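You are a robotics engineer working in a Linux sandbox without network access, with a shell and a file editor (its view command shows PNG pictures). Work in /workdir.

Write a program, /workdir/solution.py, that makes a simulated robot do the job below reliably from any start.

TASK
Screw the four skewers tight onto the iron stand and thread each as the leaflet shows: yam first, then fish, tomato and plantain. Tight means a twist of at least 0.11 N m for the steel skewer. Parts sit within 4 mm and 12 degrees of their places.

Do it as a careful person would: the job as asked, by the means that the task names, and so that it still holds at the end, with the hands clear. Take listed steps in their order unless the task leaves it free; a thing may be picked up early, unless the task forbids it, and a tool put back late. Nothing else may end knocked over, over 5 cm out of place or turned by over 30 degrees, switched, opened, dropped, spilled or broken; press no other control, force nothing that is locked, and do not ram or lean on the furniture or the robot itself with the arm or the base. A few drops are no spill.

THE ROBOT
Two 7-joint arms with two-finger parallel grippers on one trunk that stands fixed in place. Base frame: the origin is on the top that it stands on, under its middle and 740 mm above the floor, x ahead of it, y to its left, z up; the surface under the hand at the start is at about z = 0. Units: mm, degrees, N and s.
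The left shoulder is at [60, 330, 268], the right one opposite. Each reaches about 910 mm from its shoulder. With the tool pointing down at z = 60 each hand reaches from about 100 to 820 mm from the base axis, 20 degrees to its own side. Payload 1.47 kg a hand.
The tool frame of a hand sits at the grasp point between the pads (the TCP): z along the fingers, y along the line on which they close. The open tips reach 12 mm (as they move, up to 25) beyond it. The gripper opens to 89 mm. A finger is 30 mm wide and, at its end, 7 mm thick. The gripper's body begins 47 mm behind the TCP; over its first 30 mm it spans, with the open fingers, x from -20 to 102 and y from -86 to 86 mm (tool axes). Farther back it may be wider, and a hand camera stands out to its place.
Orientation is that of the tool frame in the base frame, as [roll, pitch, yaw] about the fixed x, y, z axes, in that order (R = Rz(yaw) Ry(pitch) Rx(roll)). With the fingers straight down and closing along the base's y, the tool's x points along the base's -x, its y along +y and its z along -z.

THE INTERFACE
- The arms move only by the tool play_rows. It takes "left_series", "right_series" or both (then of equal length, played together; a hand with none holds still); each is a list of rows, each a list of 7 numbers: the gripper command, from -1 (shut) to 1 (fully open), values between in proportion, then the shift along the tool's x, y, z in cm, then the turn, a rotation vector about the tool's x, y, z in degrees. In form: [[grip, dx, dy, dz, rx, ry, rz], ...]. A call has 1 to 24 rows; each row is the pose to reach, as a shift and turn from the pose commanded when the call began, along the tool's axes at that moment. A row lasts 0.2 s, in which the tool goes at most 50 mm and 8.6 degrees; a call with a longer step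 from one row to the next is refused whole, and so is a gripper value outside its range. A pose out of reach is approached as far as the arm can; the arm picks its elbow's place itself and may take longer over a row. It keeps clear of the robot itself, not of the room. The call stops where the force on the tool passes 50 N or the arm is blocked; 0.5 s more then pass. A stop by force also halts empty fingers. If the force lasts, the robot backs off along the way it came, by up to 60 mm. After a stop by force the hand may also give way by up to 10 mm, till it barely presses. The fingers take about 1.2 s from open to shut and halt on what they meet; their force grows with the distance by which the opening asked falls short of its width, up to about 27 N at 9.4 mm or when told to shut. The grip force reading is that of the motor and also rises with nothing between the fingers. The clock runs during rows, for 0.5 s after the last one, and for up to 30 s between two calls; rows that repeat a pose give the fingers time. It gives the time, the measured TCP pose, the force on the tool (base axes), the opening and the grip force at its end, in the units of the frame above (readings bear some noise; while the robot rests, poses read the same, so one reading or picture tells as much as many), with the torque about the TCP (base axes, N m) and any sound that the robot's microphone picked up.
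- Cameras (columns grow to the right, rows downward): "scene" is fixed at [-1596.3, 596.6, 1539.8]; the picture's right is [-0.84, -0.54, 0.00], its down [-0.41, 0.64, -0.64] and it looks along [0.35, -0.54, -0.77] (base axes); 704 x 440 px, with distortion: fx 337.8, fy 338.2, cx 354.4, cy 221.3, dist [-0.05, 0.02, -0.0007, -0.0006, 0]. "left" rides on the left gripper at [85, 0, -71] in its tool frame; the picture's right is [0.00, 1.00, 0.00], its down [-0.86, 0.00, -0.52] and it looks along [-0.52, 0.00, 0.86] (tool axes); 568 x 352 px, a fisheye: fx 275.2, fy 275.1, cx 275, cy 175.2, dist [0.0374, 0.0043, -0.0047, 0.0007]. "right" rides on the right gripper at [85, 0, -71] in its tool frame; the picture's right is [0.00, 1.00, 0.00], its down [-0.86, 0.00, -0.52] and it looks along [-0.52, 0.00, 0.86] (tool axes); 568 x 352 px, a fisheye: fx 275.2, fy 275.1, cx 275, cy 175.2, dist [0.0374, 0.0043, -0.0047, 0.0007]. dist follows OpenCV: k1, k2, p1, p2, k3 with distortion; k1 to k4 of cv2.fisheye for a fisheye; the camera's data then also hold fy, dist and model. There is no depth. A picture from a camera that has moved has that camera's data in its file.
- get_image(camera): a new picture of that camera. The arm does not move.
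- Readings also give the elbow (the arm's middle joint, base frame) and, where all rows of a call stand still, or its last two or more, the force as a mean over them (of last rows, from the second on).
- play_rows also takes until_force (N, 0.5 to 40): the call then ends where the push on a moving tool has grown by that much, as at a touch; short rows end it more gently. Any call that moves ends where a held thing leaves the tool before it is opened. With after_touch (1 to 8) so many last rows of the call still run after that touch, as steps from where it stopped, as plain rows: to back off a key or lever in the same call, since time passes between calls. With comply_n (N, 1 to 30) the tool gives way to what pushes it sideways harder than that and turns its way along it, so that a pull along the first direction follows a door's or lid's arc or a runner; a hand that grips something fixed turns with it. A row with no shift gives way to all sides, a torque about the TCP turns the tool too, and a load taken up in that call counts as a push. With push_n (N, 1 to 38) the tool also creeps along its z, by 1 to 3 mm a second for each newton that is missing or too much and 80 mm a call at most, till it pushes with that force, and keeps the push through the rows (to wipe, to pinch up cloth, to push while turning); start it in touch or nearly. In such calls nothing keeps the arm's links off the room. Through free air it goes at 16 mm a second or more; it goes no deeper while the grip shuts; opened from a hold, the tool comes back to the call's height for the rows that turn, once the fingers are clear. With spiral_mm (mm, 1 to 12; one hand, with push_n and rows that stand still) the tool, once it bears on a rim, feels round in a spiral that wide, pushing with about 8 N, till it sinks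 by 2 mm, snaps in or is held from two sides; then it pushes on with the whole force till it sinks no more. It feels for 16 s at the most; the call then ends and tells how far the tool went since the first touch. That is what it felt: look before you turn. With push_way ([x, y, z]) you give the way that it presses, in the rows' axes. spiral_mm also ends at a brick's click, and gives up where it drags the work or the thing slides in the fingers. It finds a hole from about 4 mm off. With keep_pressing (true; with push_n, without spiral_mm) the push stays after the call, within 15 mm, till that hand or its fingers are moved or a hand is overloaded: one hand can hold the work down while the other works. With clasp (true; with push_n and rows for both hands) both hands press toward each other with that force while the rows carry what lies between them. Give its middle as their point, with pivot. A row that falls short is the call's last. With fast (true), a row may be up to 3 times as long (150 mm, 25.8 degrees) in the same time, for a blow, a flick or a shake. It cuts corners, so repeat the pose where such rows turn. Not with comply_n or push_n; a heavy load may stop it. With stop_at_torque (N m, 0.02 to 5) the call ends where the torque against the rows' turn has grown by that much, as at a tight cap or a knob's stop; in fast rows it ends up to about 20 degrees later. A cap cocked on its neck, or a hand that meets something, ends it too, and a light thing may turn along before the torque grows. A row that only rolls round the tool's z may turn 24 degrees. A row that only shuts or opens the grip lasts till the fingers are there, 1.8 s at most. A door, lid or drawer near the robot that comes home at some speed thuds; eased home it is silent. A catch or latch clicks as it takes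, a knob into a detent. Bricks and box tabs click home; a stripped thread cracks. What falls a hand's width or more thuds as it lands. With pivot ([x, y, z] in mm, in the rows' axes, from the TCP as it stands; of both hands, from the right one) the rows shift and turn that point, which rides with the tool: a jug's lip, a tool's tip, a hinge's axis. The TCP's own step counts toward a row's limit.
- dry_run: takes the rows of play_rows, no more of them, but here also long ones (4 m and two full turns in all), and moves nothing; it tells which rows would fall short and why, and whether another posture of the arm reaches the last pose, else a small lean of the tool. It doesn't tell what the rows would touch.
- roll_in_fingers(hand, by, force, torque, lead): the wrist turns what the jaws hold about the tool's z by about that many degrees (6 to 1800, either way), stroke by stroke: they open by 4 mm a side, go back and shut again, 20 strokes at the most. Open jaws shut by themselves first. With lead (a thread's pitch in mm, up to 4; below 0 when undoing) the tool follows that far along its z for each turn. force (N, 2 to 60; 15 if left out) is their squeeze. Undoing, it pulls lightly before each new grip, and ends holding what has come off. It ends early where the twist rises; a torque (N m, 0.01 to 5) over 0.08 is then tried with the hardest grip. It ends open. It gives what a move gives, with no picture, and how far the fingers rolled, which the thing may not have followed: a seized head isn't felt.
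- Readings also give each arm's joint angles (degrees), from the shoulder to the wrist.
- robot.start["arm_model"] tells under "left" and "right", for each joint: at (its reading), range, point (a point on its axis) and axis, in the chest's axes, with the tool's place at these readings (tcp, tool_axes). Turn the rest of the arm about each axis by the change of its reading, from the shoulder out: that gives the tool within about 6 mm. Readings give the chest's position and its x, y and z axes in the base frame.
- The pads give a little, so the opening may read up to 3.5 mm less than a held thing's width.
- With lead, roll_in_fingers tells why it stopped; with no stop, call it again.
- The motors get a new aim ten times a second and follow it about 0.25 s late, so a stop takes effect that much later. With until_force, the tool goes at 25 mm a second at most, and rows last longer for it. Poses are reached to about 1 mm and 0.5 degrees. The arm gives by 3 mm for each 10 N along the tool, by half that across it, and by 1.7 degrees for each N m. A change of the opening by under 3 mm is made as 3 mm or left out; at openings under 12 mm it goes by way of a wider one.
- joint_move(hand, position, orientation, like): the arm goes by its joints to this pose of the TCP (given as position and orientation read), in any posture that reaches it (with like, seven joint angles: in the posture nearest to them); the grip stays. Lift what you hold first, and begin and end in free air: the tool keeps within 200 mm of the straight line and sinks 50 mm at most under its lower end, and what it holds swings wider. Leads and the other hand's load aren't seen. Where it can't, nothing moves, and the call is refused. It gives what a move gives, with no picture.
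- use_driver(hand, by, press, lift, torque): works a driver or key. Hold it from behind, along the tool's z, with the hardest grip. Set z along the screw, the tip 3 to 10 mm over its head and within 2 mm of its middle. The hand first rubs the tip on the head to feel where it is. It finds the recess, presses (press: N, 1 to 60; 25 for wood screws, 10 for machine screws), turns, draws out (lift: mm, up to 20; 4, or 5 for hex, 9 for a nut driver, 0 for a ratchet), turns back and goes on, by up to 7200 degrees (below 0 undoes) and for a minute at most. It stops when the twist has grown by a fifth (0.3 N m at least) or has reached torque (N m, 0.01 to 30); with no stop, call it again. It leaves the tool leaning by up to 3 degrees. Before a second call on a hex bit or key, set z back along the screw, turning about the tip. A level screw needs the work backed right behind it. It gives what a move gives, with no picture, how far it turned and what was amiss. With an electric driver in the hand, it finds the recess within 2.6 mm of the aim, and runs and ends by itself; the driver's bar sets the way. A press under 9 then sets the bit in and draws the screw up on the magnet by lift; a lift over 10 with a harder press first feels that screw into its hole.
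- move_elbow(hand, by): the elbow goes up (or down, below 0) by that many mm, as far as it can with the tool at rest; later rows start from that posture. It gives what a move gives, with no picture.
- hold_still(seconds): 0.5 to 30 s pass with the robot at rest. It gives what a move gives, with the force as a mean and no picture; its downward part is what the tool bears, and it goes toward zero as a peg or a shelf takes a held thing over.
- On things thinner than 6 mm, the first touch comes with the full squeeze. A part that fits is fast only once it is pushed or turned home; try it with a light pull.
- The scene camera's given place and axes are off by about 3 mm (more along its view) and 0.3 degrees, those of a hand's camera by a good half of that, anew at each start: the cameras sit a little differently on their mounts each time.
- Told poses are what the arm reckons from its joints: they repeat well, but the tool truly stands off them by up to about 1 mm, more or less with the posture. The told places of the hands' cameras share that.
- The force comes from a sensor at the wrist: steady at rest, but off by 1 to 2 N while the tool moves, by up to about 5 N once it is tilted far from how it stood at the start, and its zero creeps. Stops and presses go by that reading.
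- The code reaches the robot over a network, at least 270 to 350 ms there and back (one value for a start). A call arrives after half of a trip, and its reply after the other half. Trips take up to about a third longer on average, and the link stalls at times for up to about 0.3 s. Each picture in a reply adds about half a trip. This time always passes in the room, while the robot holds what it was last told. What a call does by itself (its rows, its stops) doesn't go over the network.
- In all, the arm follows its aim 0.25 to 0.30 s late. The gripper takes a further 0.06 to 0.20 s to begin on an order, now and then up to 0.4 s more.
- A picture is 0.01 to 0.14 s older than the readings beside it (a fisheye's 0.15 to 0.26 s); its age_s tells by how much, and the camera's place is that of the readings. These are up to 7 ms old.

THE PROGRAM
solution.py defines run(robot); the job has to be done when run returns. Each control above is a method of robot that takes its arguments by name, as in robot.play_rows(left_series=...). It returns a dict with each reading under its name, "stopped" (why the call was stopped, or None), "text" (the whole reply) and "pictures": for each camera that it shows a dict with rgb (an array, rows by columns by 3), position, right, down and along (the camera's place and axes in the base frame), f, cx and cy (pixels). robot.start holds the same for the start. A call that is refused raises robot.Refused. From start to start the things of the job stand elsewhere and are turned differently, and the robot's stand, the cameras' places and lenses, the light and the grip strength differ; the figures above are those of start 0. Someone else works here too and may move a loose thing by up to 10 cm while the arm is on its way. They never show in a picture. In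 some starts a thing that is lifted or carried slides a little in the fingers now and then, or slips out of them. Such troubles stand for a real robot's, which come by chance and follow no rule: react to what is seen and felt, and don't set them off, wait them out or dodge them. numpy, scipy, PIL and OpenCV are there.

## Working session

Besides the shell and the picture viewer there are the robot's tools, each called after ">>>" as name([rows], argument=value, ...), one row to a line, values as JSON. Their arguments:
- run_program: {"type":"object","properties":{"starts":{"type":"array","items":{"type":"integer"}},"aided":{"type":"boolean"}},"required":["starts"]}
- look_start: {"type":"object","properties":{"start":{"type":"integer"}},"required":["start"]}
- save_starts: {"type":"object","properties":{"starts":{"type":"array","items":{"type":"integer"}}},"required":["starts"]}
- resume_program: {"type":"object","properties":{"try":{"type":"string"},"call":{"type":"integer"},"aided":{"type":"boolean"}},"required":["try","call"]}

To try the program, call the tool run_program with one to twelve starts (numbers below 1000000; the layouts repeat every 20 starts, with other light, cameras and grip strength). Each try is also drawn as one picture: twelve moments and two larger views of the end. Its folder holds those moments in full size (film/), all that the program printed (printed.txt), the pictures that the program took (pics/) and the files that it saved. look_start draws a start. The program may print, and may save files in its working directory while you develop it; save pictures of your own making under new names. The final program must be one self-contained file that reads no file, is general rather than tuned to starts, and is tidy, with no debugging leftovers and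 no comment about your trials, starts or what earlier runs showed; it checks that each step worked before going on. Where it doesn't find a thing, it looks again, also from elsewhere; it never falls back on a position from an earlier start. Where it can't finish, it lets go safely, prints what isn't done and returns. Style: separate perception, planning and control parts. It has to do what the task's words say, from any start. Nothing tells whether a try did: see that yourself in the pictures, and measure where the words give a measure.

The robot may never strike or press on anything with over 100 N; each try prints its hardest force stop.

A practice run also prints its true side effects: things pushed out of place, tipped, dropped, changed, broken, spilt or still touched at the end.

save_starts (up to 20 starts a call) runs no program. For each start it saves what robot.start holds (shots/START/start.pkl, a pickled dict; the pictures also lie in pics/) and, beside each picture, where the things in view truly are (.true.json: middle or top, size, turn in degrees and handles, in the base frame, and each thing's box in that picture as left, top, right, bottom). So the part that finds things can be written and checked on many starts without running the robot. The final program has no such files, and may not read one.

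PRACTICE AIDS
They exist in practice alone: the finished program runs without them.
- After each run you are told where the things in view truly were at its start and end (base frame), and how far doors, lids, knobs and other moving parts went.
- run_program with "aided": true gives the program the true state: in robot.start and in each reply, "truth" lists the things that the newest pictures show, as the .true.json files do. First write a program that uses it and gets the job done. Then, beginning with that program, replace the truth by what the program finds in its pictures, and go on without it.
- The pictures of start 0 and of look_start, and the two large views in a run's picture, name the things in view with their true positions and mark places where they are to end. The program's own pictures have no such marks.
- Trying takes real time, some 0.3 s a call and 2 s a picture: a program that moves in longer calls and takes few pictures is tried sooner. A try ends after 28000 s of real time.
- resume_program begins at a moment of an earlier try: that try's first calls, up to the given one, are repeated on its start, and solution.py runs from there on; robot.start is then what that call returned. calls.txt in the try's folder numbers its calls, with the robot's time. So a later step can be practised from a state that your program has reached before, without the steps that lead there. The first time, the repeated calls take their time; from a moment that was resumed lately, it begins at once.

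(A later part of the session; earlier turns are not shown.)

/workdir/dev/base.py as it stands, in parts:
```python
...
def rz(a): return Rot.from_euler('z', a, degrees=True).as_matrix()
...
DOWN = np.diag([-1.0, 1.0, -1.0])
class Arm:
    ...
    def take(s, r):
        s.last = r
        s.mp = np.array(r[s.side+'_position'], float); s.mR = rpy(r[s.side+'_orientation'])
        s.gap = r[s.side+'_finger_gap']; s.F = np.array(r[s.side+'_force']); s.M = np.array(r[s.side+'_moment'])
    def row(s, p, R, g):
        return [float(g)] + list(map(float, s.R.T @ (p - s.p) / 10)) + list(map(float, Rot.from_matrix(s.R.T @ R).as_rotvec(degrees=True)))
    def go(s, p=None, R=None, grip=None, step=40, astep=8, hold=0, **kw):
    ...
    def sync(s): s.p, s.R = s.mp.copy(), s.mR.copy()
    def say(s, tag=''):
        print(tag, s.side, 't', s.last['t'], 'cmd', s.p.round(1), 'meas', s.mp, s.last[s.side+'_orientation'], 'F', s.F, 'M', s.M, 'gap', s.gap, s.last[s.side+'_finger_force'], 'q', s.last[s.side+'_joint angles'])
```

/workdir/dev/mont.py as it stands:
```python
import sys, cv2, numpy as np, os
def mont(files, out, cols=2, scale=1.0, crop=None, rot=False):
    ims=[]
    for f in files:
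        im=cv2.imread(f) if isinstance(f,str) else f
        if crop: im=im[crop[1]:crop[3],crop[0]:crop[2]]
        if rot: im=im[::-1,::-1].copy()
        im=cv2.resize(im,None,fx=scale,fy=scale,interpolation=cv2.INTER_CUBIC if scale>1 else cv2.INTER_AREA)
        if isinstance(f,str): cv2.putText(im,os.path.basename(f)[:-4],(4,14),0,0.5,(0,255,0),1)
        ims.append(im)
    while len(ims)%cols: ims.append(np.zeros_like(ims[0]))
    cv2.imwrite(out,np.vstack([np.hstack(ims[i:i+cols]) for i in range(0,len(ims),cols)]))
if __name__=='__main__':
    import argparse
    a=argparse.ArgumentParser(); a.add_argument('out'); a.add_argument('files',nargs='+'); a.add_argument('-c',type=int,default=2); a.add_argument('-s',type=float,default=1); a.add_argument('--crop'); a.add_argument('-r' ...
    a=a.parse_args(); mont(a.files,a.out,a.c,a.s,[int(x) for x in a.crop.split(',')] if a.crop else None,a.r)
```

>>> run_program(starts=[0], aided=true)

```text
start 0: the program ran to its end; ended at 297 s after 24 calls; force stops 0; side effects: none; picture: runs/005_start0/film.png
truly, at the start (base frame, mm): iron skewer stand middle [247.0, -154.0, 13.0], turned -84.0 degrees; yam chunk middle [209.0, 202.0, 15.0], turned -90.0 degrees; fish chunk middle [198.0, -312.0, 15.0], turned -90.0 degrees; cherry tomato middle [198.0, -378.0, 17.0], turned -90.0 degrees; plantain chunk middle [273.0, 202.0, 14.0], turned -90.0 degrees; yam chunk middle [209.0, 144.0, 15.0], turned -90.0 degrees; fish chunk middle [256.0, -312.0, 15.0], turned -90.0 degrees; cherry tomato middle [256.0, -378.0, 17.0], turned -90.0 degrees; plantain chunk middle [273.0, 144.0, 14.0], turned -90.0 degrees; yam chunk middle [209.0, 86.0, 15.0], turned -90.0 degrees; fish chunk middle [314.0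, -312.0, 15.0], turned -90.0 degrees; cherry tomato middle [314.0, -378.0, 17.0], turned -90.0 degrees; plantain chunk middle [273.0, 86.0, 14.0], turned -90.0 degrees; yam chunk middle [209.0, 28.0, 15.0], turned -90.0 degrees; fish chunk middle [372.0, -312.0, 15.0], turned -90.0 degrees; cherry tomato middle [372.0, -378.0, 17.0], turned -90.0 degrees
truly, at the end (base frame, mm): iron skewer stand middle [230.0, -147.0, 13.0], turned -82.0 degrees; yam chunk middle [209.0, 202.0, 15.0], turned -90.0 degrees; fish chunk middle [198.0, -312.0, 15.0], turned -90.0 degrees; cherry tomato middle [198.0, -378.0, 17.0], turned -90.0 degrees; plantain chunk middle [273.0, 202.0, 14.0], turned -90.0 degrees; yam chunk middle [209.0, 144.0, 15.0], turned -90.0 degrees; fish chunk middle [256.0, -312.0, 15.0], turned -90.0 degrees; cherry tomato middle [256.0, -378.0, 17.0], turned -90.0 degrees; plantain chunk middle [273.0, 144.0, 14.0], turned -90.0 degrees; yam chunk middle [209.0, 86.0, 15.0], turned -90.0 degrees; fish chunk middle [314.0, -312.0, 15.0], turned -90.0 degrees; cherry tomato middle [314.0, -378.0, 17.0], turned -90.0 degrees; plantain chunk middle [273.0, 86.0, 14.0], turned -90.0 degrees; yam chunk middle [209.0, 28.0, 15.0], turned -90.0 degrees; fish chunk middle [372.0, -312.0, 15.0], turned -90.0 degrees; cherry tomato middle [372.0, -378.0, 17.0], turned -90.0 degrees
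10.6] [-178.3, -0.9, 99.5] F [0.1 0.  0.4] M [0.   0.03 0.  ] gap 52.4 0.1 q [18.8, 39.4, 57.9, 102.9, -36.3, 60.5, -170.2]
   TEXT ['fingers rolled: 471.0', 'strokes: 6'] [('stopped', None), ('t', 296.8), ('fingers rolled', 471.0), ('strokes', 6), ('truth', [{'name': 'iron skewer stand', 'centre': [230.0, -147.0, 13.0], 'size': [184.0, 181.0, 26.0], 'yaw': -82.0, 'tilt': 0, 'foot_top_z': [0.0, 26.0]}, {'name': 'yam chunk', 'centre': [209.0, 202.0, 15.0], 'size': [31.0, 31.0, 22.0], 'yaw': -90.0, 'tilt': 0, 'foot_top_z': [4.0, 26.0]}, {'name': 'fish chunk', 'centre': [198.0, -312.0, 15.0], 'size': [32.0, 29.0, 21.0], 'yaw': -90.0, 'tilt': 0, 'foot_top_z': [4.0, 25.0]}, {'name': 'cherry tomato', 'centre': [198.0, -378.0, 17.0], 'size': [30.0, 30.0, 25.0], 'yaw': -90.0, 'tilt': 0, 'foot_top_z': [4.0, 29.0]}, {'name': 'plantain chunk', 'centre': [273.0, 202.0, 14.0], 'size': [33.0, 33.0, 20.0], 'yaw': -90.0, 'tilt': 0, 'foot_top_z': [4.0, 24.0]}, {'name': 'yam chunk', 'centre': [209.0, 144.0, 15.0], 'size': [31.0, 31.0, 22.0], 'yaw': -90.0, 'tilt': 0, 'foot_top_z': [4.0, 26.0]}, {'name': 'fish chunk', 'centre': [256.0, -312.0, 15.0], 'size': [32.0, 29.0, 21.0], 'yaw': -90.0, 'tilt': 0, 'foot_top_z': [4.0, 25.0]}, {'name': 'cherry tomato', 'centre': [256.0, -378.0, 17.0], 'size': [30.0, 30.0, 25.0], 'yaw': -90.0, 'tilt': 0, 'foot_top_z': [4.0, 29.0]}, {'name': 'plantain chunk', 'centre': [273.0, 144.0, 14.0], 'size': [33.0, 33.0, 20.0], 'yaw': -90.0, 'tilt': 0, 'foot_top_z': [4.0, 24.0]}, {'name': 'yam chunk', 'centre': [209.0, 86.0, 15.0], 'size': [31.0, 31.0, 22.0], 'yaw': -90.0, 'tilt': 0, 'foot_top_z': [4.0, 26.0]}, {'name': 'fish chunk', 'centre': [314.0, -312.0, 15.0], 'size': [32.0, 29.0, 21.0], 'yaw': -90.0, 'tilt': 0, 'foot_top_z': [4.0, 25.0]}, {'name': 'cherry tomato',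 'centre': [314.0, -378.0, 17.0], 'size': [30.0, 30.0, 25.0], 'yaw': -90.0, 'tilt': 0, 'foot_top_z': [4.0, 29.0]}, {'name': 'plantain chunk', 'centre': [273.0, 86.0, 14.0], 'size': [33.0, 33.0, 20.0], 'yaw': -90.0, 'tilt': 0, 'foot_top_z': [4.0, 24.0]}, {'name': 'yam chunk', 'centre': [209.0, 28.0, 15.0], 'size': [31.0, 31.0, 22.0], 'yaw': -90.0, 'tilt': 0, 'foot_top_z': [4.0, 26.0]}, {'name': 'fish chunk', 'centre': [372.0, -312.0, 15.0], 'size': [32.0, 29.0, 21.0], 'yaw': -90.0, 'tilt': 0, 'foot_top_z': [4.0, 25.0]}, {'name': 'cherry tomato', 'centre': [372.0, -378.0, 17.0], 'size': [30.0, 30.0, 25.0], 'yaw': -90.0, 'tilt': 0, 'foot_top_z': [4.0, 29.0]}]), ('pictures', {})]
PIC roll
```

```bash
cd /workdir; P=runs/005_start0/pics; sed "s/('truth.*//" runs/005_start0/printed.txt; python3 dev/mont.py pics/m1.png $(ls $P/*_right.png | sed -n 2,9p) $(ls $P/*_left.png | sed -n 2,10p) -c 3 -s 1.15 -r
```

```text
 right t 6.8 cmd [ 289.7 -300.2  230. ] meas [ 289.7 -300.2  230. ] [179.9, 25.1, -90.2] F [-0.1  0.3 -0.2] M [-0.02  0.   -0.04] gap 88.7 0.1 q [-61.0, -57.6, 31.7, 153.4, 43.6, 99.5, 42.9]
   TEXT [] [('stopped', None), ('t', 6.8), 
 right t 8.5 cmd [ 290. -270.   90.] meas [ 290.5 -269.8   89.7] [179.7, 25.1, -90.1] F [ 0.   0.2 -0.3] M [-0.01  0.02 -0.03] gap 88.7 0.0 q [-57.2, -51.0, 55.0, 168.4, 65.9, 77.6, 37.3]
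 left t 10.3 cmd [337.  28. 180.] meas [336.3  27.9 179.7] [179.8, 0.0, -179.8] F [-0.2  0.3 -0.3] M [-0.05 -0.04 -0.01] gap 30.1 0.0 q [47.8, -8.0, -0.2, 134.0, -0.2, 54.0, -132.1]
 left t 11.5 cmd [337.  28. 100.] meas [336.4  28.6  99.6] [179.9, -0.1, -179.8] F [-0.1  0.1 -0.2] M [-0.01 -0.01 -0.01] gap 30.1 0.0 q [47.4, 0.5, 0.1, 139.7, 0.0, 39.9, -132.4]
shut left t 13.4 cmd [337.  28. 100.] meas [336.6  28.7  99.7] [-180.0, 0.0, -179.8] F [-0.1 -0.4  0. ] M [ 0.03 -0.01  0.  ] gap 4.9 25.0 q [47.4, 0.4, 0.1, 139.9, 0.1, 39.7, -132.4]
lifted left t 14.7 cmd [337.  28. 160.] meas [336.7  28.7 160.2] [-180.0, 0.0, -179.8] F [ 0.1 -0.2 -0.7] M [ 0.03  0.   -0.01] gap 4.9 25.7 q [47.0, -6.4, 0.5, 135.9, 0.1, 50.5, -132.4]
over left t 19.7 cmd [ 289.7 -188.6  127. ] meas [ 289.1 -188.6  127.2] [-180.0, 0.1, 180.0] F [ 0.1  0.1 -0.5] M [-0.01  0.02  0.  ] gap 4.9 26.1 q [59.4, 24.5, 7.8, 101.8, -4.0, 53.9, -111.2]
PIC over
PIC over
STOPPED stopped in row 8 (left hand): the force on the tool changed by as much as was asked; the commanded pose now lies on the row's line, as far along as the tool got
touch left t 23.0 cmd [ 289.6 -188.4  115. ] meas [ 289.6 -188.4  115. ] [-180.0, 0.1, 180.0] F [ 0.9 -1.2 -2.3] M [0.04 0.04 0.  ] gap 4.9 25.3 q [59.2, 25.5, 7.8, 102.5, -4.3, 52.2, -111.0]
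   TEXT ["left joints allow a turn about the tool's z of: [70.0, -310.0]", "stopped in row 8 (left hand): the force on the tool changed by as much as was asked; the commanded pose now lies on the row's line, as far along as the tool got"] [('stopped', "stopped in row 8 (left hand): the force on the tool changed by as much as was asked; the commanded pose now lies on the row's line, as far along as the tool got"), ('t', 23.0), ("left joints allow a turn about the tool's z of", [70.0, -310.0]), ('stopped in row 8 (left hand)', "the force on the tool changed by as much as was asked; the commanded pose now lies on the row's line, as far along as the tool got"), 
PIC touch
PIC touch
spiral left t 36.4 cmd [ 288.9 -184.3  114.8] meas [ 288.9 -184.3  114.8] [-179.8, -0.7, 179.0] F [-0.8 -0.8 -0.3] M [ 0.06  0.04 -0.01] gap 4.9 24.9 q [57.2, 25.1, 9.7, 103.3, -4.3, 52.1, -112.3]
   TEXT ["left joints allow a turn about the tool's z of: [90.0, -320.0]", 'the left tool went since the first touch: [-0.8, 4.3, -0.2]', 'stopped in row 3 (left hand): it sank and bears again, or is held from two sides; the commanded pose is now the measured one'] [('stopped', 'stopped in row 3 (left hand): it sank and bears again, or is held from two sides; the commanded pose is now the measured one'), ('t', 36.4), ("left joints allow a turn about the tool's z of", [90.0, -320.0]), ('the left tool went since the first touch', [-0.8, 4.3, -0.2]), ('stopped in row 3 (left hand)', 'it sank and bears again, or is held from two sides; the commanded pose is now the measured one'), 
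PIC spiral
roll left t 97.0 cmd [ 285.2 -182.5  112.6] meas [ 285.2 -182.5  112.6] [-179.5, -0.7, 109.5] F [0.1 0.  0. ] M [0.01 0.   0.  ] gap 12.8 0.0 q [28.4, 32.5, 44.2, 102.6, -26.2, 56.5, -167.3]
   TEXT ['fingers rolled: 540.0', 'strokes: 7'] [('stopped', None), ('t', 97.0), ('fingers rolled', 540.0), ('strokes', 7), 
PIC roll
roll left t 166.2 cmd [ 284.1 -180.3  110.8] meas [ 284.1 -180.3  110.8] [-179.4, -1.1, 101.2] F [0.2 0.  0.1] M [0.01 0.02 0.  ] gap 12.8 0.0 q [21.6, 37.3, 53.6, 102.1, -33.8, 59.7, -170.7]
   TEXT ['fingers rolled: 661.0', 'strokes: 8'] [('stopped', None), ('t', 166.2), ('fingers rolled', 661.0), ('strokes', 8), 
PIC roll
roll left t 227.1 cmd [ 276.5 -181.5  110.8] meas [ 276.5 -181.5  110.8] [-179.1, -0.6, 94.7] F [ 0.2  0.2 -0.1] M [-0.02  0.03  0.  ] gap 12.8 0.1 q [19.3, 39.1, 57.4, 102.7, -36.8, 60.3, -174.7]
   TEXT ['fingers rolled: 540.0', 'strokes: 7'] [('stopped', None), ('t', 227.1), ('fingers rolled', 540.0), ('strokes', 7), 
PIC roll
roll left t 296.8 cmd [ 274.  -180.1  110.6] meas [ 274.  -180.1  110.6] [-178.3, -0.9, 99.5] F [0.1 0.  0.4] M [0.   0.03 0.  ] gap 52.4 0.1 q [18.8, 39.4, 57.9, 102.9, -36.3, 60.5, -170.2]
   TEXT ['fingers rolled: 471.0', 'strokes: 6'] [('stopped', None), ('t', 296.8), ('fingers rolled', 471.0), ('strokes', 6), 
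PIC roll
```

View /workdir/pics/m1.png

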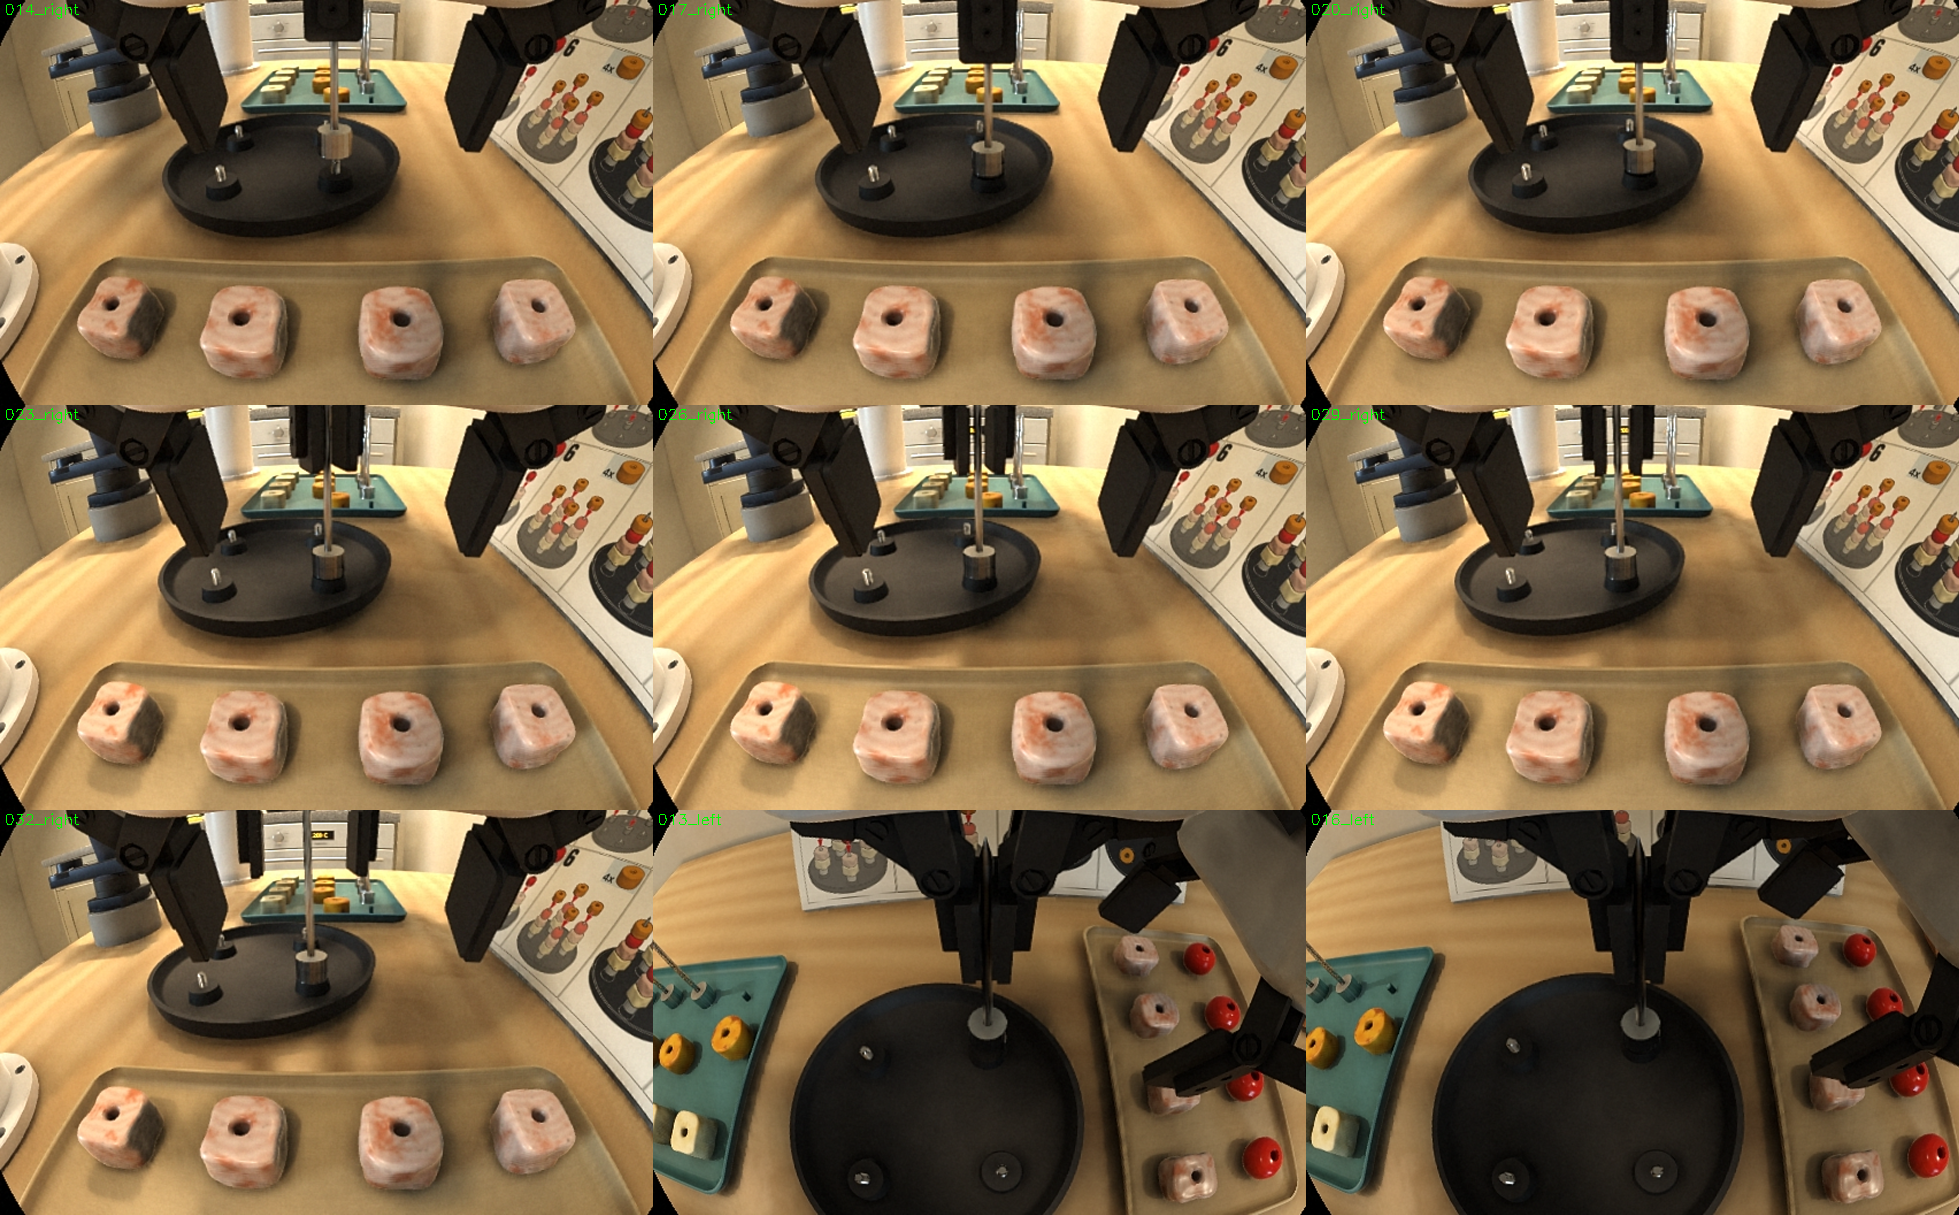

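```bash
cd /workdir; cat runs/005_start0/calls.txt; cat > dev/explore4.py <<'EOF'
def G(mm): return mm/89*2-1
def run(robot):
    L, R = Arm(robot, 'left'), Arm(robot, 'right')
    L.grip = -1
    def shot(a, tag):
        r = robot.get_image(camera=a.side); print('PIC', tag); return r
    def st(r): return [(t['centre'], t['yaw']) for t in r['truth'] if 'stand' in t['name']]
    def turn(by, g, dz=0, **kw):
        n = int(np.ceil(abs(by)/23))
        r = robot.play_rows(left_series=[[g,0,0,dz*(i+1)/n/10,0,0,by*(i+1)/n] for i in range(n)], **kw); L.take(r); L.sync()
        print('turn', by, 't', r['t'], L.mp, r['left_orientation'], 'F', L.F, 'M', L.M, 'gap', L.gap, 'J', r['left_joint angles'], r['stopped'], st(r)); return r
    def grip(g):
        r = robot.play_rows(left_series=[[g,0,0,0,0,0,0]]); L.take(r); print('grip', g, r['t'], L.gap, r['left_finger_force'], 'F', L.F, 'M', L.M)
    turn(50, -1)
    for k in range(7):
        grip(G(16))
        turn(-325, G(16))
        grip(-1)
        if k < 2:
            turn(325, -1, push_n=3, stop_at_torque=0.15)
        else:
            for j in range(5):
                r = turn(65, -1, dz=0.18)
        shot(R, 'roll')
EOF
cat dev/base.py dev/explore4.py > solution.py
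```

```text
1 1.9 s play_rows
2 6.8 s joint_move
3 8.5 s play_rows
4 10.3 s play_rows
5 11.5 s play_rows
6 13.4 s play_rows
7 14.7 s play_rows
8 17.5 s play_rows
9 19.7 s play_rows
10 20.0 s get_image
11 20.5 s get_image
12 23.0 s play_rows
13 23.3 s get_image
14 23.8 s get_image
15 36.4 s play_rows
16 36.7 s get_image
17 97.0 s roll_in_fingers
18 97.4 s get_image
19 166.2 s roll_in_fingers
20 166.6 s get_image
21 227.1 s roll_in_fingers
22 227.4 s get_image
23 296.8 s roll_in_fingers
24 297.1 s get_image
```

>>> resume_program(try="runs/005_start0", call=12, aided=true)

```text
start 0: the program ran to its end; ended at 115 s after 56 calls; force stops 2, the hardest at 94 N; side effects: none; picture: runs/006_start0/film.png
truly, at the start (base frame, mm): iron skewer stand middle [247.0, -154.0, 13.0], turned -84.0 degrees; yam chunk middle [209.0, 202.0, 15.0], turned -90.0 degrees; fish chunk middle [198.0, -312.0, 15.0], turned -90.0 degrees; cherry tomato middle [198.0, -378.0, 17.0], turned -90.0 degrees; plantain chunk middle [273.0, 202.0, 14.0], turned -90.0 degrees; yam chunk middle [209.0, 144.0, 15.0], turned -90.0 degrees; fish chunk middle [256.0, -312.0, 15.0], turned -90.0 degrees; cherry tomato middle [256.0, -378.0, 17.0], turned -90.0 degrees; plantain chunk middle [273.0, 144.0, 14.0], turned -90.0 degrees; yam chunk middle [209.0, 86.0, 15.0], turned -90.0 degrees; fish chunk middle [314.0, -312.0, 15.0], turned -90.0 degrees; cherry tomato middle [314.0, -378.0, 17.0], turned -90.0 degrees; plantain chunk middle [273.0, 86.0, 14.0], turned -90.0 degrees; yam chunk middle [209.0, 28.0, 15.0], turned -90.0 degrees; fish chunk middle [372.0, -312.0, 15.0], turned -90.0 degrees; cherry tomato middle [372.0, -378.0, 17.0], turned -90.0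 degrees
truly, at the end (base frame, mm): iron skewer stand middle [251.0, -187.0, 13.0], turned -95.0 degrees; yam chunk middle [209.0, 202.0, 15.0], turned -90.0 degrees; fish chunk middle [196.0, -320.0, 15.0], turned -88.0 degrees; cherry tomato middle [198.0, -387.0, 17.0], turned -88.0 degrees; plantain chunk middle [273.0, 202.0, 14.0], turned -90.0 degrees; yam chunk middle [209.0, 144.0, 15.0], turned -90.0 degrees; fish chunk middle [254.0, -319.0, 15.0], turned -88.0 degrees; cherry tomato middle [256.0, -385.0, 17.0], turned -88.0 degrees; plantain chunk middle [273.0, 144.0, 14.0], turned -90.0 degrees; yam chunk middle [209.0, 86.0, 15.0], turned -90.0 degrees; fish chunk middle [312.0, -317.0, 15.0], turned -88.0 degrees; cherry tomato middle [314.0, -383.0, 17.0], turned -88.0 degrees; plantain chunk middle [273.0, 86.0, 14.0], turned -90.0 degrees; yam chunk middle [209.0, 28.0, 15.0], turned -90.0 degrees; fish chunk middle [370.0, -316.0, 15.0], turned -88.0 degrees; cherry tomato middle [372.0, -382.0, 17.0], turned -88.0 degrees
 F [0.1 0.1 0. ] M [ 0.01  0.03 -0.01] gap 16.0 J [130.7, 52.1, -75.3, 110.4, 60.2, 58.5, 175.5] None [([251.0, -187.0, 13.0], -95.0)]
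grip -1 92.3 0.0 22.2 F [-0.1  0.   0. ] M [ 0.02  0.   -0.01]
turn 65 t 93.8 [ 272.  -185.2  104.6] [174.1, 6.1, 79.1] F [ 0.3  0.1 -0.2] M [ 0.    0.04 -0.01] gap 0.0 J [127.0, 43.5, -67.8, 111.5, 51.3, 51.5, 114.7] None [([251.0, -187.0, 13.0], -95.0)]
turn 65 t 95.5 [ 272.  -185.7  104.6] [171.9, -2.8, 14.6] F [ 0.  -0.2 -0.1] M [0.05 0.   0.  ] gap 0.0 J [120.3, 34.7, -57.7, 112.8, 39.5, 44.8, 56.4] None [([251.0, -187.0, 13.0], -95.0)]
turn 65 t 96.9 [ 271.8 -186.   104.9] [179.4, -8.5, -50.6] F [-0.4 -0.3 -0.3] M [ 0.06 -0.04  0.  ] gap 0.0 J [110.6, 27.9, -45.6, 113.8, 27.2, 40.5, -0.8] None [([251.0, -187.0, 13.0], -95.0)]
turn 65 t 98.4 [ 271.4 -185.4  104.2] [-172.7, -4.1, -116.1] F [0.3 0.1 0.1] M [-0.01  0.04 -0.01] gap 0.0 J [100.7, 24.1, -34.6, 114.4, 18.4, 38.6, -60.1] None [([251.0, -187.0, 13.0], -95.0)]
turn 65 t 99.9 [ 272.3 -185.   104.4] [-172.9, 4.9, 179.6] F [-0.5  0.1 -0.2] M [ 0.   -0.06 -0.01] gap 0.0 J [89.1, 21.4, -22.1, 115.1, 10.0, 36.9, -119.3] None [([251.0, -187.0, 13.0], -95.0)]
PIC roll
grip -0.6404494382022472 101.8 16.0 0.1 F [-0.1  0.2  0.1] M [-0.01 -0.01  0.  ]
turn -325 t 105.6 [ 272.1 -185.5  104.3] [-177.3, 8.0, 144.9] F [ 0.1  0.  -0.1] M [ 0.01  0.01 -0.01] gap 16.0 J [130.5, 51.7, -74.8, 110.4, 59.7, 58.0, 175.9] None [([251.0, -187.0, 13.0], -95.0)]
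grip -1 107.0 0.0 21.3 F [ 0.1  0.  -0.1] M [ 0.02  0.01 -0.01]
turn 65 t 108.7 [ 272.1 -185.3  104.4] [173.8, 6.0, 79.2] F [-0.3 -0.1  0.3] M [ 0.03 -0.05  0.  ] gap 0.0 J [127.3, 43.7, -68.0, 111.5, 51.2, 51.4, 114.9] None [([251.0, -187.0, 13.0], -95.0)]
turn 65 t 110.3 [ 272.5 -184.9  104.2] [172.1, -2.9, 14.8] F [0.4 0.  0.3] M [ 0.02  0.06 -0.01] gap 0.0 J [120.8, 35.2, -58.4, 112.7, 40.1, 45.4, 56.1] None [([251.0, -187.0, 13.0], -95.0)]
turn 65 t 111.9 [ 272.5 -185.6  103.5] [179.3, -8.6, -50.5] F [ 0.3  0.  -0.5] M [ 0.02  0.03 -0.01] gap 0.0 J [111.0, 28.2, -46.1, 114.0, 28.0, 40.3, -1.3] None [([251.0, -187.0, 13.0], -95.0)]
turn 65 t 113.4 [ 271.4 -185.5  103.1] [-172.4, -4.4, -115.8] F [ 0.   0.  -0.5] M [ 0.01 -0.01  0.  ] gap 0.0 J [101.1, 24.1, -34.9, 114.8, 18.8, 37.9, -60.1] None [([251.0, -187.0, 13.0], -95.0)]
turn 65 t 114.8 [ 272.1 -185.9  103.1] [-172.9, 4.9, 179.8] F [-0.3  0.1  0. ] M [ 0.   -0.04  0.  ] gap 0.0 J [89.5, 21.8, -22.5, 114.9, 10.4, 36.8, -119.3] None [([251.0, -187.0, 13.0], -95.0)]
PIC roll
```

```bash
cd /workdir; D=$(ls -d runs/* | tail -1); echo $D; cat $D/printed.txt
```

```text
runs/006_start0
turn 50 t 24.4 [ 289.7 -188.3  114.5] [179.9, 0.1, 129.8] F [ 1.  -0.4 -3. ] M [ 0.01  0.01 -0.02] gap 4.9 J [50.8, 26.3, 17.6, 102.5, -9.8, 52.6, -157.6] None [([247.0, -154.0, 13.0], -84.0)]
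grip -0.6404494382022472 25.9 16.0 0.0 F [0.1 0.  0. ] M [0.   0.01 0.  ]
turn -325 t 28.9 [ 244.8 -207.6  119.5] [-176.2, -7.3, -48.5] F [1.4 0.2 0. ] M [0.02 0.14 0.  ] gap 16.0 J [85.4, 22.7, -13.6, 108.1, -1.8, 44.7, 26.0] stopped in row 11 (right hand): the force on the tool passed its limit at 94 N (the readings are from after the stop) (forearm on the other arm); the commanded pose is now the measured one [([224.0, -173.0, 13.0], -104.0)]
grip -1 30.3 5.2 24.8 F [-0.6  0.3  0.2] M [-0.13  0.03 -0.1 ]
turn 325 t 31.9 [ 245.1 -203.4  115.6] [-173.6, -1.9, -91.1] F [-0.1  0.9  0.3] M [0.07 0.04 0.  ] gap 0.0 J [76.8, 22.6, -4.6, 107.8, -5.1, 46.0, -15.0] stopped in row 3 (left hand): the held thing left the tool; the commanded pose is now the measured one [([224.0, -174.0, 13.0], -104.0)]
PIC roll
grip -0.6404494382022472 33.9 16.0 0.2 F [ 0.2 -0.2  0. ] M [0.04 0.03 0.  ]
turn -325 t 37.2 [ 244.8 -204.4  115.8] [176.6, 5.9, 130.7] F [ 0.1 -0.1 -0.4] M [ 0.03  0.   -0.01] gap 16.0 J [128.3, 45.8, -67.7, 105.2, 44.6, 57.4, 175.1] None [([232.0, -178.0, 13.0], -98.0)]
grip -1 38.6 0.0 21.9 F [ 0.  -0.4 -0.3] M [ 0.07 -0.02  0.  ]
turn 325 t 41.3 [ 249.6 -199.5  103.6] [-179.7, -7.1, -24.6] F [2.7 1.1 0.2] M [-0.08  0.28 -0.03] gap 0.0 J [103.1, 27.0, -34.2, 109.5, 13.5, 43.7, 38.4] stopped in row 9 (left hand): the torque grew by the amount asked; the commanded pose is now the measured one [([232.0, -178.0, 13.0], -98.0)]
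PIC roll
grip -0.6404494382022472 43.3 16.0 0.1 F [-0.2  0.2 -0.2] M [ 0.   -0.02  0.01]
turn -325 t 45.8 [ 247.7 -201.1  103.8] [176.9, 5.6, 133.0] F [-0.1 -0.2 -0.2] M [ 0.05 -0.02  0.  ] gap 16.0 J [128.3, 48.2, -68.3, 105.5, 47.7, 57.8, 175.2] None [([242.0, -179.0, 13.0], -91.0)]
grip -1 47.3 0.0 22.0 F [ 0.1 -0.1 -0.2] M [0.03 0.01 0.  ]
turn 65 t 48.7 [ 250.  -198.9  103.8] [173.3, -0.3, 68.0] F [2.  2.2 0.7] M [-0.04  0.05  0.12] gap 0.0 J [122.4, 39.1, -58.5, 107.3, 36.0, 51.0, 116.3] None [([242.0, -179.0, 13.0], -91.0)]
turn 65 t 50.2 [ 248.1 -201.   103.3] [177.8, -6.0, 2.8] F [ 0.  -0.3 -0.5] M [0.06 0.   0.  ] gap 0.0 J [113.3, 32.4, -46.4, 107.6, 24.2, 47.4, 58.8] None [([244.0, -184.0, 13.0], -94.0)]
turn 65 t 51.7 [ 269.1 -184.8  103.4] [-178.6, -7.4, -56.0] F [15.3 29.3  3.7] M [-2.91  1.2   2.48] gap 0.0 J [101.3, 24.7, -34.9, 113.6, 16.7, 40.0, 1.6] None [([244.0, -184.0, 13.0], -94.0)]
turn 65 t 53.3 [ 247.2 -200.8  103.3] [-173.7, 2.2, -126.9] F [-2.3  2.3  1.5] M [-0.17 -0.17  0.  ] gap 0.0 J [91.9, 24.9, -21.5, 108.8, 5.0, 44.0, -58.0] None [([245.0, -184.0, 13.0], -95.0)]
turn 65 t 54.8 [ 247.9 -200.1  102.4] [-179.6, 6.7, 168.1] F [ 0.  -0.3 -0.1] M [ 0.06  0.02 -0.01] gap 0.0 J [81.3, 23.8, -10.0, 108.7, -2.3, 44.2, -118.1] None [([245.0, -184.0, 13.0], -95.0)]
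PIC roll
grip -0.6404494382022472 56.9 16.0 0.0 F [ 0.4 -0.2 -0.1] M [ 0.03  0.06 -0.01]
turn -325 t 60.7 [ 247.8 -200.8  102.8] [176.8, 5.7, 133.0] F [ 0.4 -0.1  0.1] M [ 0.04  0.05 -0.01] gap 16.0 J [127.8, 47.5, -67.5, 105.6, 46.8, 57.1, 175.8] None [([247.0, -184.0, 13.0], -93.0)]
grip -1 62.2 0.0 22.0 F [ 0.3 -0.2 -0.1] M [0.03 0.03 0.  ]
turn 65 t 63.8 [ 248.7 -200.2  102.2] [173.5, -0.8, 68.2] F [ 0.2  0.2 -0.5] M [-0.01  0.03 -0.01] gap 0.0 J [122.1, 39.6, -58.2, 106.6, 35.8, 51.6, 117.0] None [([247.0, -184.0, 13.0], -93.0)]
turn 65 t 65.5 [ 248.3 -200.6  101.9] [177.8, -6.2, 2.9] F [ 0.  -0.3 -0.3] M [0.05 0.01 0.  ] gap 0.0 J [113.1, 32.4, -46.1, 107.7, 23.9, 47.2, 59.1] None [([250.0, -187.0, 13.0], -96.0)]
turn 65 t 66.9 [ 270.  -184.6  102.2] [-178.6, -7.4, -55.6] F [15.6 29.2  3.8] M [-2.92  1.27  2.52] gap 0.0 J [101.5, 24.9, -35.1, 113.6, 17.1, 39.9, 1.6] None [([250.0, -187.0, 13.0], -96.0)]
turn 65 t 68.4 [ 248.1 -200.7  102. ] [-173.8, 2.1, -127.1] F [0.  0.1 0.3] M [-0.01 -0.03 -0.01] gap 0.0 J [92.0, 25.1, -21.9, 108.8, 5.5, 43.9, -58.7] None [([250.0, -187.0, 13.0], -96.0)]
turn 65 t 69.9 [ 247.7 -201.3  101.2] [-179.4, 6.8, 168.0] F [-0.4 -0.5 -0.4] M [ 0.08 -0.06  0.  ] gap 0.0 J [81.7, 24.0, -10.4, 108.7, -2.0, 43.8, -118.3] None [([250.0, -187.0, 13.0], -96.0)]
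PIC roll
grip -0.6404494382022472 71.7 16.0 0.1 F [-0.1 -0.1  0.1] M [ 0.03 -0.01  0.  ]
turn -325 t 75.8 [ 247.8 -201.2  101.6] [176.9, 5.8, 133.1] F [ 0.2  0.2 -0.2] M [-0.01  0.02 -0.01] gap 16.0 J [128.2, 48.2, -68.1, 105.7, 47.8, 57.2, 175.3] None [([251.0, -187.0, 13.0], -95.0)]
grip -1 77.4 0.0 22.1 F [0.1 0.1 0. ] M [ 0.    0.01 -0.01]
turn 65 t 79.0 [ 248.2 -200.4  101. ] [173.4, -0.3, 67.9] F [-0.1  0.2 -0.2] M [-0.02  0.    0.  ] gap 0.0 J [122.2, 39.3, -58.1, 107.2, 36.2, 50.9, 116.4] None [([251.0, -187.0, 13.0], -95.0)]
turn 65 t 80.4 [ 248.1 -200.4  101.2] [177.7, -6.0, 2.8] F [0.3 0.  0.2] M [ 0.01  0.05 -0.01] gap 0.0 J [113.0, 32.3, -46.1, 107.9, 24.2, 47.0, 58.8] None [([251.0, -187.0, 13.0], -95.0)]
turn 65 t 81.8 [ 269.8 -184.6  101.4] [-178.6, -7.7, -55.9] F [15.6 29.   3.6] M [-2.95  1.3   2.51] gap 0.0 J [101.2, 24.7, -34.7, 114.0, 16.8, 39.2, 1.6] None [([251.0, -187.0, 13.0], -95.0)]
turn 65 t 83.2 [ 264.5 -188.3  104. ] [-176.8, -8.0, -81.9] F [-2.9 -1.4 -1.5] M [ 0.15 -0.24  0.03] gap 0.0 J [94.7, 22.3, -27.3, 115.0, 14.2, 37.3, -22.4] stopped in row 3 (right hand): the force on the tool passed its limit at 51 N (the readings are from after the stop); the commanded pose is now the measured one [([251.0, -187.0, 13.0], -95.0)]
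turn 65 t 84.7 [ 271.9 -185.   105.1] [-171.3, 0.2, -145.6] F [ 0.2 -0.1 -0.2] M [ 0.03  0.03 -0.01] gap 0.0 J [84.1, 20.7, -16.7, 115.1, 6.2, 36.7, -81.4] None [([251.0, -187.0, 13.0], -95.0)]
PIC roll
grip -0.6404494382022472 86.8 16.0 0.0 F [ 0.1 -0.1 -0.2] M [0.02 0.01 0.  ]
turn -325 t 90.8 [ 271.8 -185.3  105.1] [-177.2, 8.0, 144.8] F [0.1 0.1 0. ] M [ 0.01  0.03 -0.01] gap 16.0 J [130.7, 52.1, -75.3, 110.4, 60.2, 58.5, 175.5] None [([251.0, -187.0, 13.0], -95.0)]
grip -1 92.3 0.0 22.2 F [-0.1  0.   0. ] M [ 0.02  0.   -0.01]
turn 65 t 93.8 [ 272.  -185.2  104.6] [174.1, 6.1, 79.1] F [ 0.3  0.1 -0.2] M [ 0.    0.04 -0.01] gap 0.0 J [127.0, 43.5, -67.8, 111.5, 51.3, 51.5, 114.7] None [([251.0, -187.0, 13.0], -95.0)]
turn 65 t 95.5 [ 272.  -185.7  104.6] [171.9, -2.8, 14.6] F [ 0.  -0.2 -0.1] M [0.05 0.   0.  ] gap 0.0 J [120.3, 34.7, -57.7, 112.8, 39.5, 44.8, 56.4] None [([251.0, -187.0, 13.0], -95.0)]
turn 65 t 96.9 [ 271.8 -186.   104.9] [179.4, -8.5, -50.6] F [-0.4 -0.3 -0.3] M [ 0.06 -0.04  0.  ] gap 0.0 J [110.6, 27.9, -45.6, 113.8, 27.2, 40.5, -0.8] None [([251.0, -187.0, 13.0], -95.0)]
turn 65 t 98.4 [ 271.4 -185.4  104.2] [-172.7, -4.1, -116.1] F [0.3 0.1 0.1] M [-0.01  0.04 -0.01] gap 0.0 J [100.7, 24.1, -34.6, 114.4, 18.4, 38.6, -60.1] None [([251.0, -187.0, 13.0], -95.0)]
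turn 65 t 99.9 [ 272.3 -185.   104.4] [-172.9, 4.9, 179.6] F [-0.5  0.1 -0.2] M [ 0.   -0.06 -0.01] gap 0.0 J [89.1, 21.4, -22.1, 115.1, 10.0, 36.9, -119.3] None [([251.0, -187.0, 13.0], -95.0)]
PIC roll
grip -0.6404494382022472 101.8 16.0 0.1 F [-0.1  0.2  0.1] M [-0.01 -0.01  0.  ]
turn -325 t 105.6 [ 272.1 -185.5  104.3] [-177.3, 8.0, 144.9] F [ 0.1  0.  -0.1] M [ 0.01  0.01 -0.01] gap 16.0 J [130.5, 51.7, -74.8, 110.4, 59.7, 58.0, 175.9] None [([251.0, -187.0, 13.0], -95.0)]
grip -1 107.0 0.0 21.3 F [ 0.1  0.  -0.1] M [ 0.02  0.01 -0.01]
turn 65 t 108.7 [ 272.1 -185.3  104.4] [173.8, 6.0, 79.2] F [-0.3 -0.1  0.3] M [ 0.03 -0.05  0.  ] gap 0.0 J [127.3, 43.7, -68.0, 111.5, 51.2, 51.4, 114.9] None [([251.0, -187.0, 13.0], -95.0)]
turn 65 t 110.3 [ 272.5 -184.9  104.2] [172.1, -2.9, 14.8] F [0.4 0.  0.3] M [ 0.02  0.06 -0.01] gap 0.0 J [120.8, 35.2, -58.4, 112.7, 40.1, 45.4, 56.1] None [([251.0, -187.0, 13.0], -95.0)]
turn 65 t 111.9 [ 272.5 -185.6  103.5] [179.3, -8.6, -50.5] F [ 0.3  0.  -0.5] M [ 0.02  0.03 -0.01] gap 0.0 J [111.0, 28.2, -46.1, 114.0, 28.0, 40.3, -1.3] None [([251.0, -187.0, 13.0], -95.0)]
turn 65 t 113.4 [ 271.4 -185.5  103.1] [-172.4, -4.4, -115.8] F [ 0.   0.  -0.5] M [ 0.01 -0.01  0.  ] gap 0.0 J [101.1, 24.1, -34.9, 114.8, 18.8, 37.9, -60.1] None [([251.0, -187.0, 13.0], -95.0)]
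turn 65 t 114.8 [ 272.1 -185.9  103.1] [-172.9, 4.9, 179.8] F [-0.3  0.1  0. ] M [ 0.   -0.04  0.  ] gap 0.0 J [89.5, 21.8, -22.5, 114.9, 10.4, 36.8, -119.3] None [([251.0, -187.0, 13.0], -95.0)]
PIC roll
```

```bash
cd /workdir; cat > dev/explore4.py <<'EOF'
def G(mm): return mm/89*2-1
LOG = open('log.txt', 'w')
_print = print
def print(*a): _print(*a, file=LOG, flush=True)
def run(robot):
    L, R = Arm(robot, 'left'), Arm(robot, 'right')
    def shot(a, tag):
        r = robot.get_image(camera=a.side); print('PIC', tag); return r
    def st(r): return [(t['centre'][:2], t['yaw']) for t in r['truth'] if 'stand' in t['name']]
    def turn(by, g, dz=0, **kw):
        n = int(np.ceil(abs(by)/23))
        z = L.p[2] - dz
        Rg = L.R @ rz(by)
        rows = [L.row(L.p + [0, 0, -dz*(i+1)/n], L.R, g)[:4] + [0, 0, by*(i+1)/n] for i in range(n)]
        r = robot.play_rows(left_series=rows, **kw); L.take(r)
        L.p, L.R = L.p + [0, 0, -dz], Rg
        print('turn', by, 't', r['t'], L.mp, r['left_orientation'], 'F', L.F, 'M', L.M, 'gap', L.gap, 'J', np.round(r['left_joint angles']).astype(int), r['stopped'], st(r))
        if r['stopped']: raise SystemExit
        return r
    def grip(g):
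        r = robot.play_rows(left_series=[[g,0,0,0,0,0,0]]); L.take(r); print('grip %.2f' % g, r['t'], L.gap, r['left_finger_force'], 'F', L.F, 'M', L.M)
    R.go([330, -500, 280], DOWN)
    L.go([337, 28, 180], DOWN, grip=G(30))
    L.go([337, 28, 100])
    L.go(grip=-1, hold=1); L.say('shut')
    L.go([337, 28, 160]); L.say('lifted')
    L.go([289.7, -188.6, 160]); 
    turn(-240, -1)
    L.go([289.7, -188.6, 127], hold=2); L.say('over')
    r = L.go([289.7, -188.6, 108], step=2, until_force=3); L.say('touch')
    L.go(R=rz(240) @ DOWN)
    for k in range(8):
        for j in range(4):
            r = turn(65, -1, dz=0.18)
            if abs(L.M[2]) > 0.06: break
        if abs(L.M[2]) > 0.06: break
        grip(G(16))
        turn(-260, G(16))
        grip(-1)
    for j in range(8):
        turn(10, -1)
    shot(L, 'end')
EOF
cat dev/base.py dev/explore4.py > solution.py
```

```text
(no output)
```

>>> run_program(starts=[0], aided=true)

```text
start 0: the program ran to its end; ended at 130 s after 75 calls; force stops 0; side effects: roast skewer3 is still touched; picture: runs/007_start0/film.png
truly, at the start (base frame, mm): iron skewer stand middle [247.0, -154.0, 13.0], turned -84.0 degrees; yam chunk middle [209.0, 202.0, 15.0], turned -90.0 degrees; fish chunk middle [198.0, -312.0, 15.0], turned -90.0 degrees; cherry tomato middle [198.0, -378.0, 17.0], turned -90.0 degrees; plantain chunk middle [273.0, 202.0, 14.0], turned -90.0 degrees; yam chunk middle [209.0, 144.0, 15.0], turned -90.0 degrees; fish chunk middle [256.0, -312.0, 15.0], turned -90.0 degrees; cherry tomato middle [256.0, -378.0, 17.0], turned -90.0 degrees; plantain chunk middle [273.0, 144.0, 14.0], turned -90.0 degrees; yam chunk middle [209.0, 86.0, 15.0], turned -90.0 degrees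; fish chunk middle [314.0, -312.0, 15.0], turned -90.0 degrees; cherry tomato middle [314.0, -378.0, 17.0], turned -90.0 degrees; plantain chunk middle [273.0, 86.0, 14.0], turned -90.0 degrees; yam chunk middle [209.0, 28.0, 15.0], turned -90.0 degrees; fish chunk middle [372.0, -312.0, 15.0], turned -90.0 degrees; cherry tomato middle [372.0, -378.0, 17.0], turned -90.0 degrees
truly, at the end (base frame, mm): iron skewer stand middle [247.0, -154.0, 13.0], turned -84.0 degrees; yam chunk middle [209.0, 203.0, 15.0], turned -90.0 degrees; fish chunk middle [198.0, -312.0, 15.0], turned -90.0 degrees; cherry tomato middle [198.0, -378.0, 17.0], turned -90.0 degrees; plantain chunk middle [273.0, 203.0, 14.0], turned -90.0 degrees; yam chunk middle [209.0, 145.0, 15.0], turned -90.0 degrees; fish chunk middle [256.0, -312.0, 15.0], turned -90.0 degrees; cherry tomato middle [256.0, -378.0, 17.0], turned -90.0 degrees; plantain chunk middle [273.0, 145.0, 14.0], turned -90.0 degrees; yam chunk middle [209.0, 87.0, 15.0], turned -90.0 degrees; fish chunk middle [314.0, -312.0, 15.0], turned -90.0 degrees; cherry tomato middle [314.0, -378.0, 17.0], turned -90.0 degrees; plantain chunk middle [273.0, 87.0, 14.0], turned -90.0 degrees; yam chunk middle [209.0, 29.0, 15.0], turned -90.0 degrees; fish chunk middle [372.0, -312.0, 15.0], turned -90.0 degrees; cherry tomato middle [372.0, -378.0, 17.0], turned -90.0 degrees
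```

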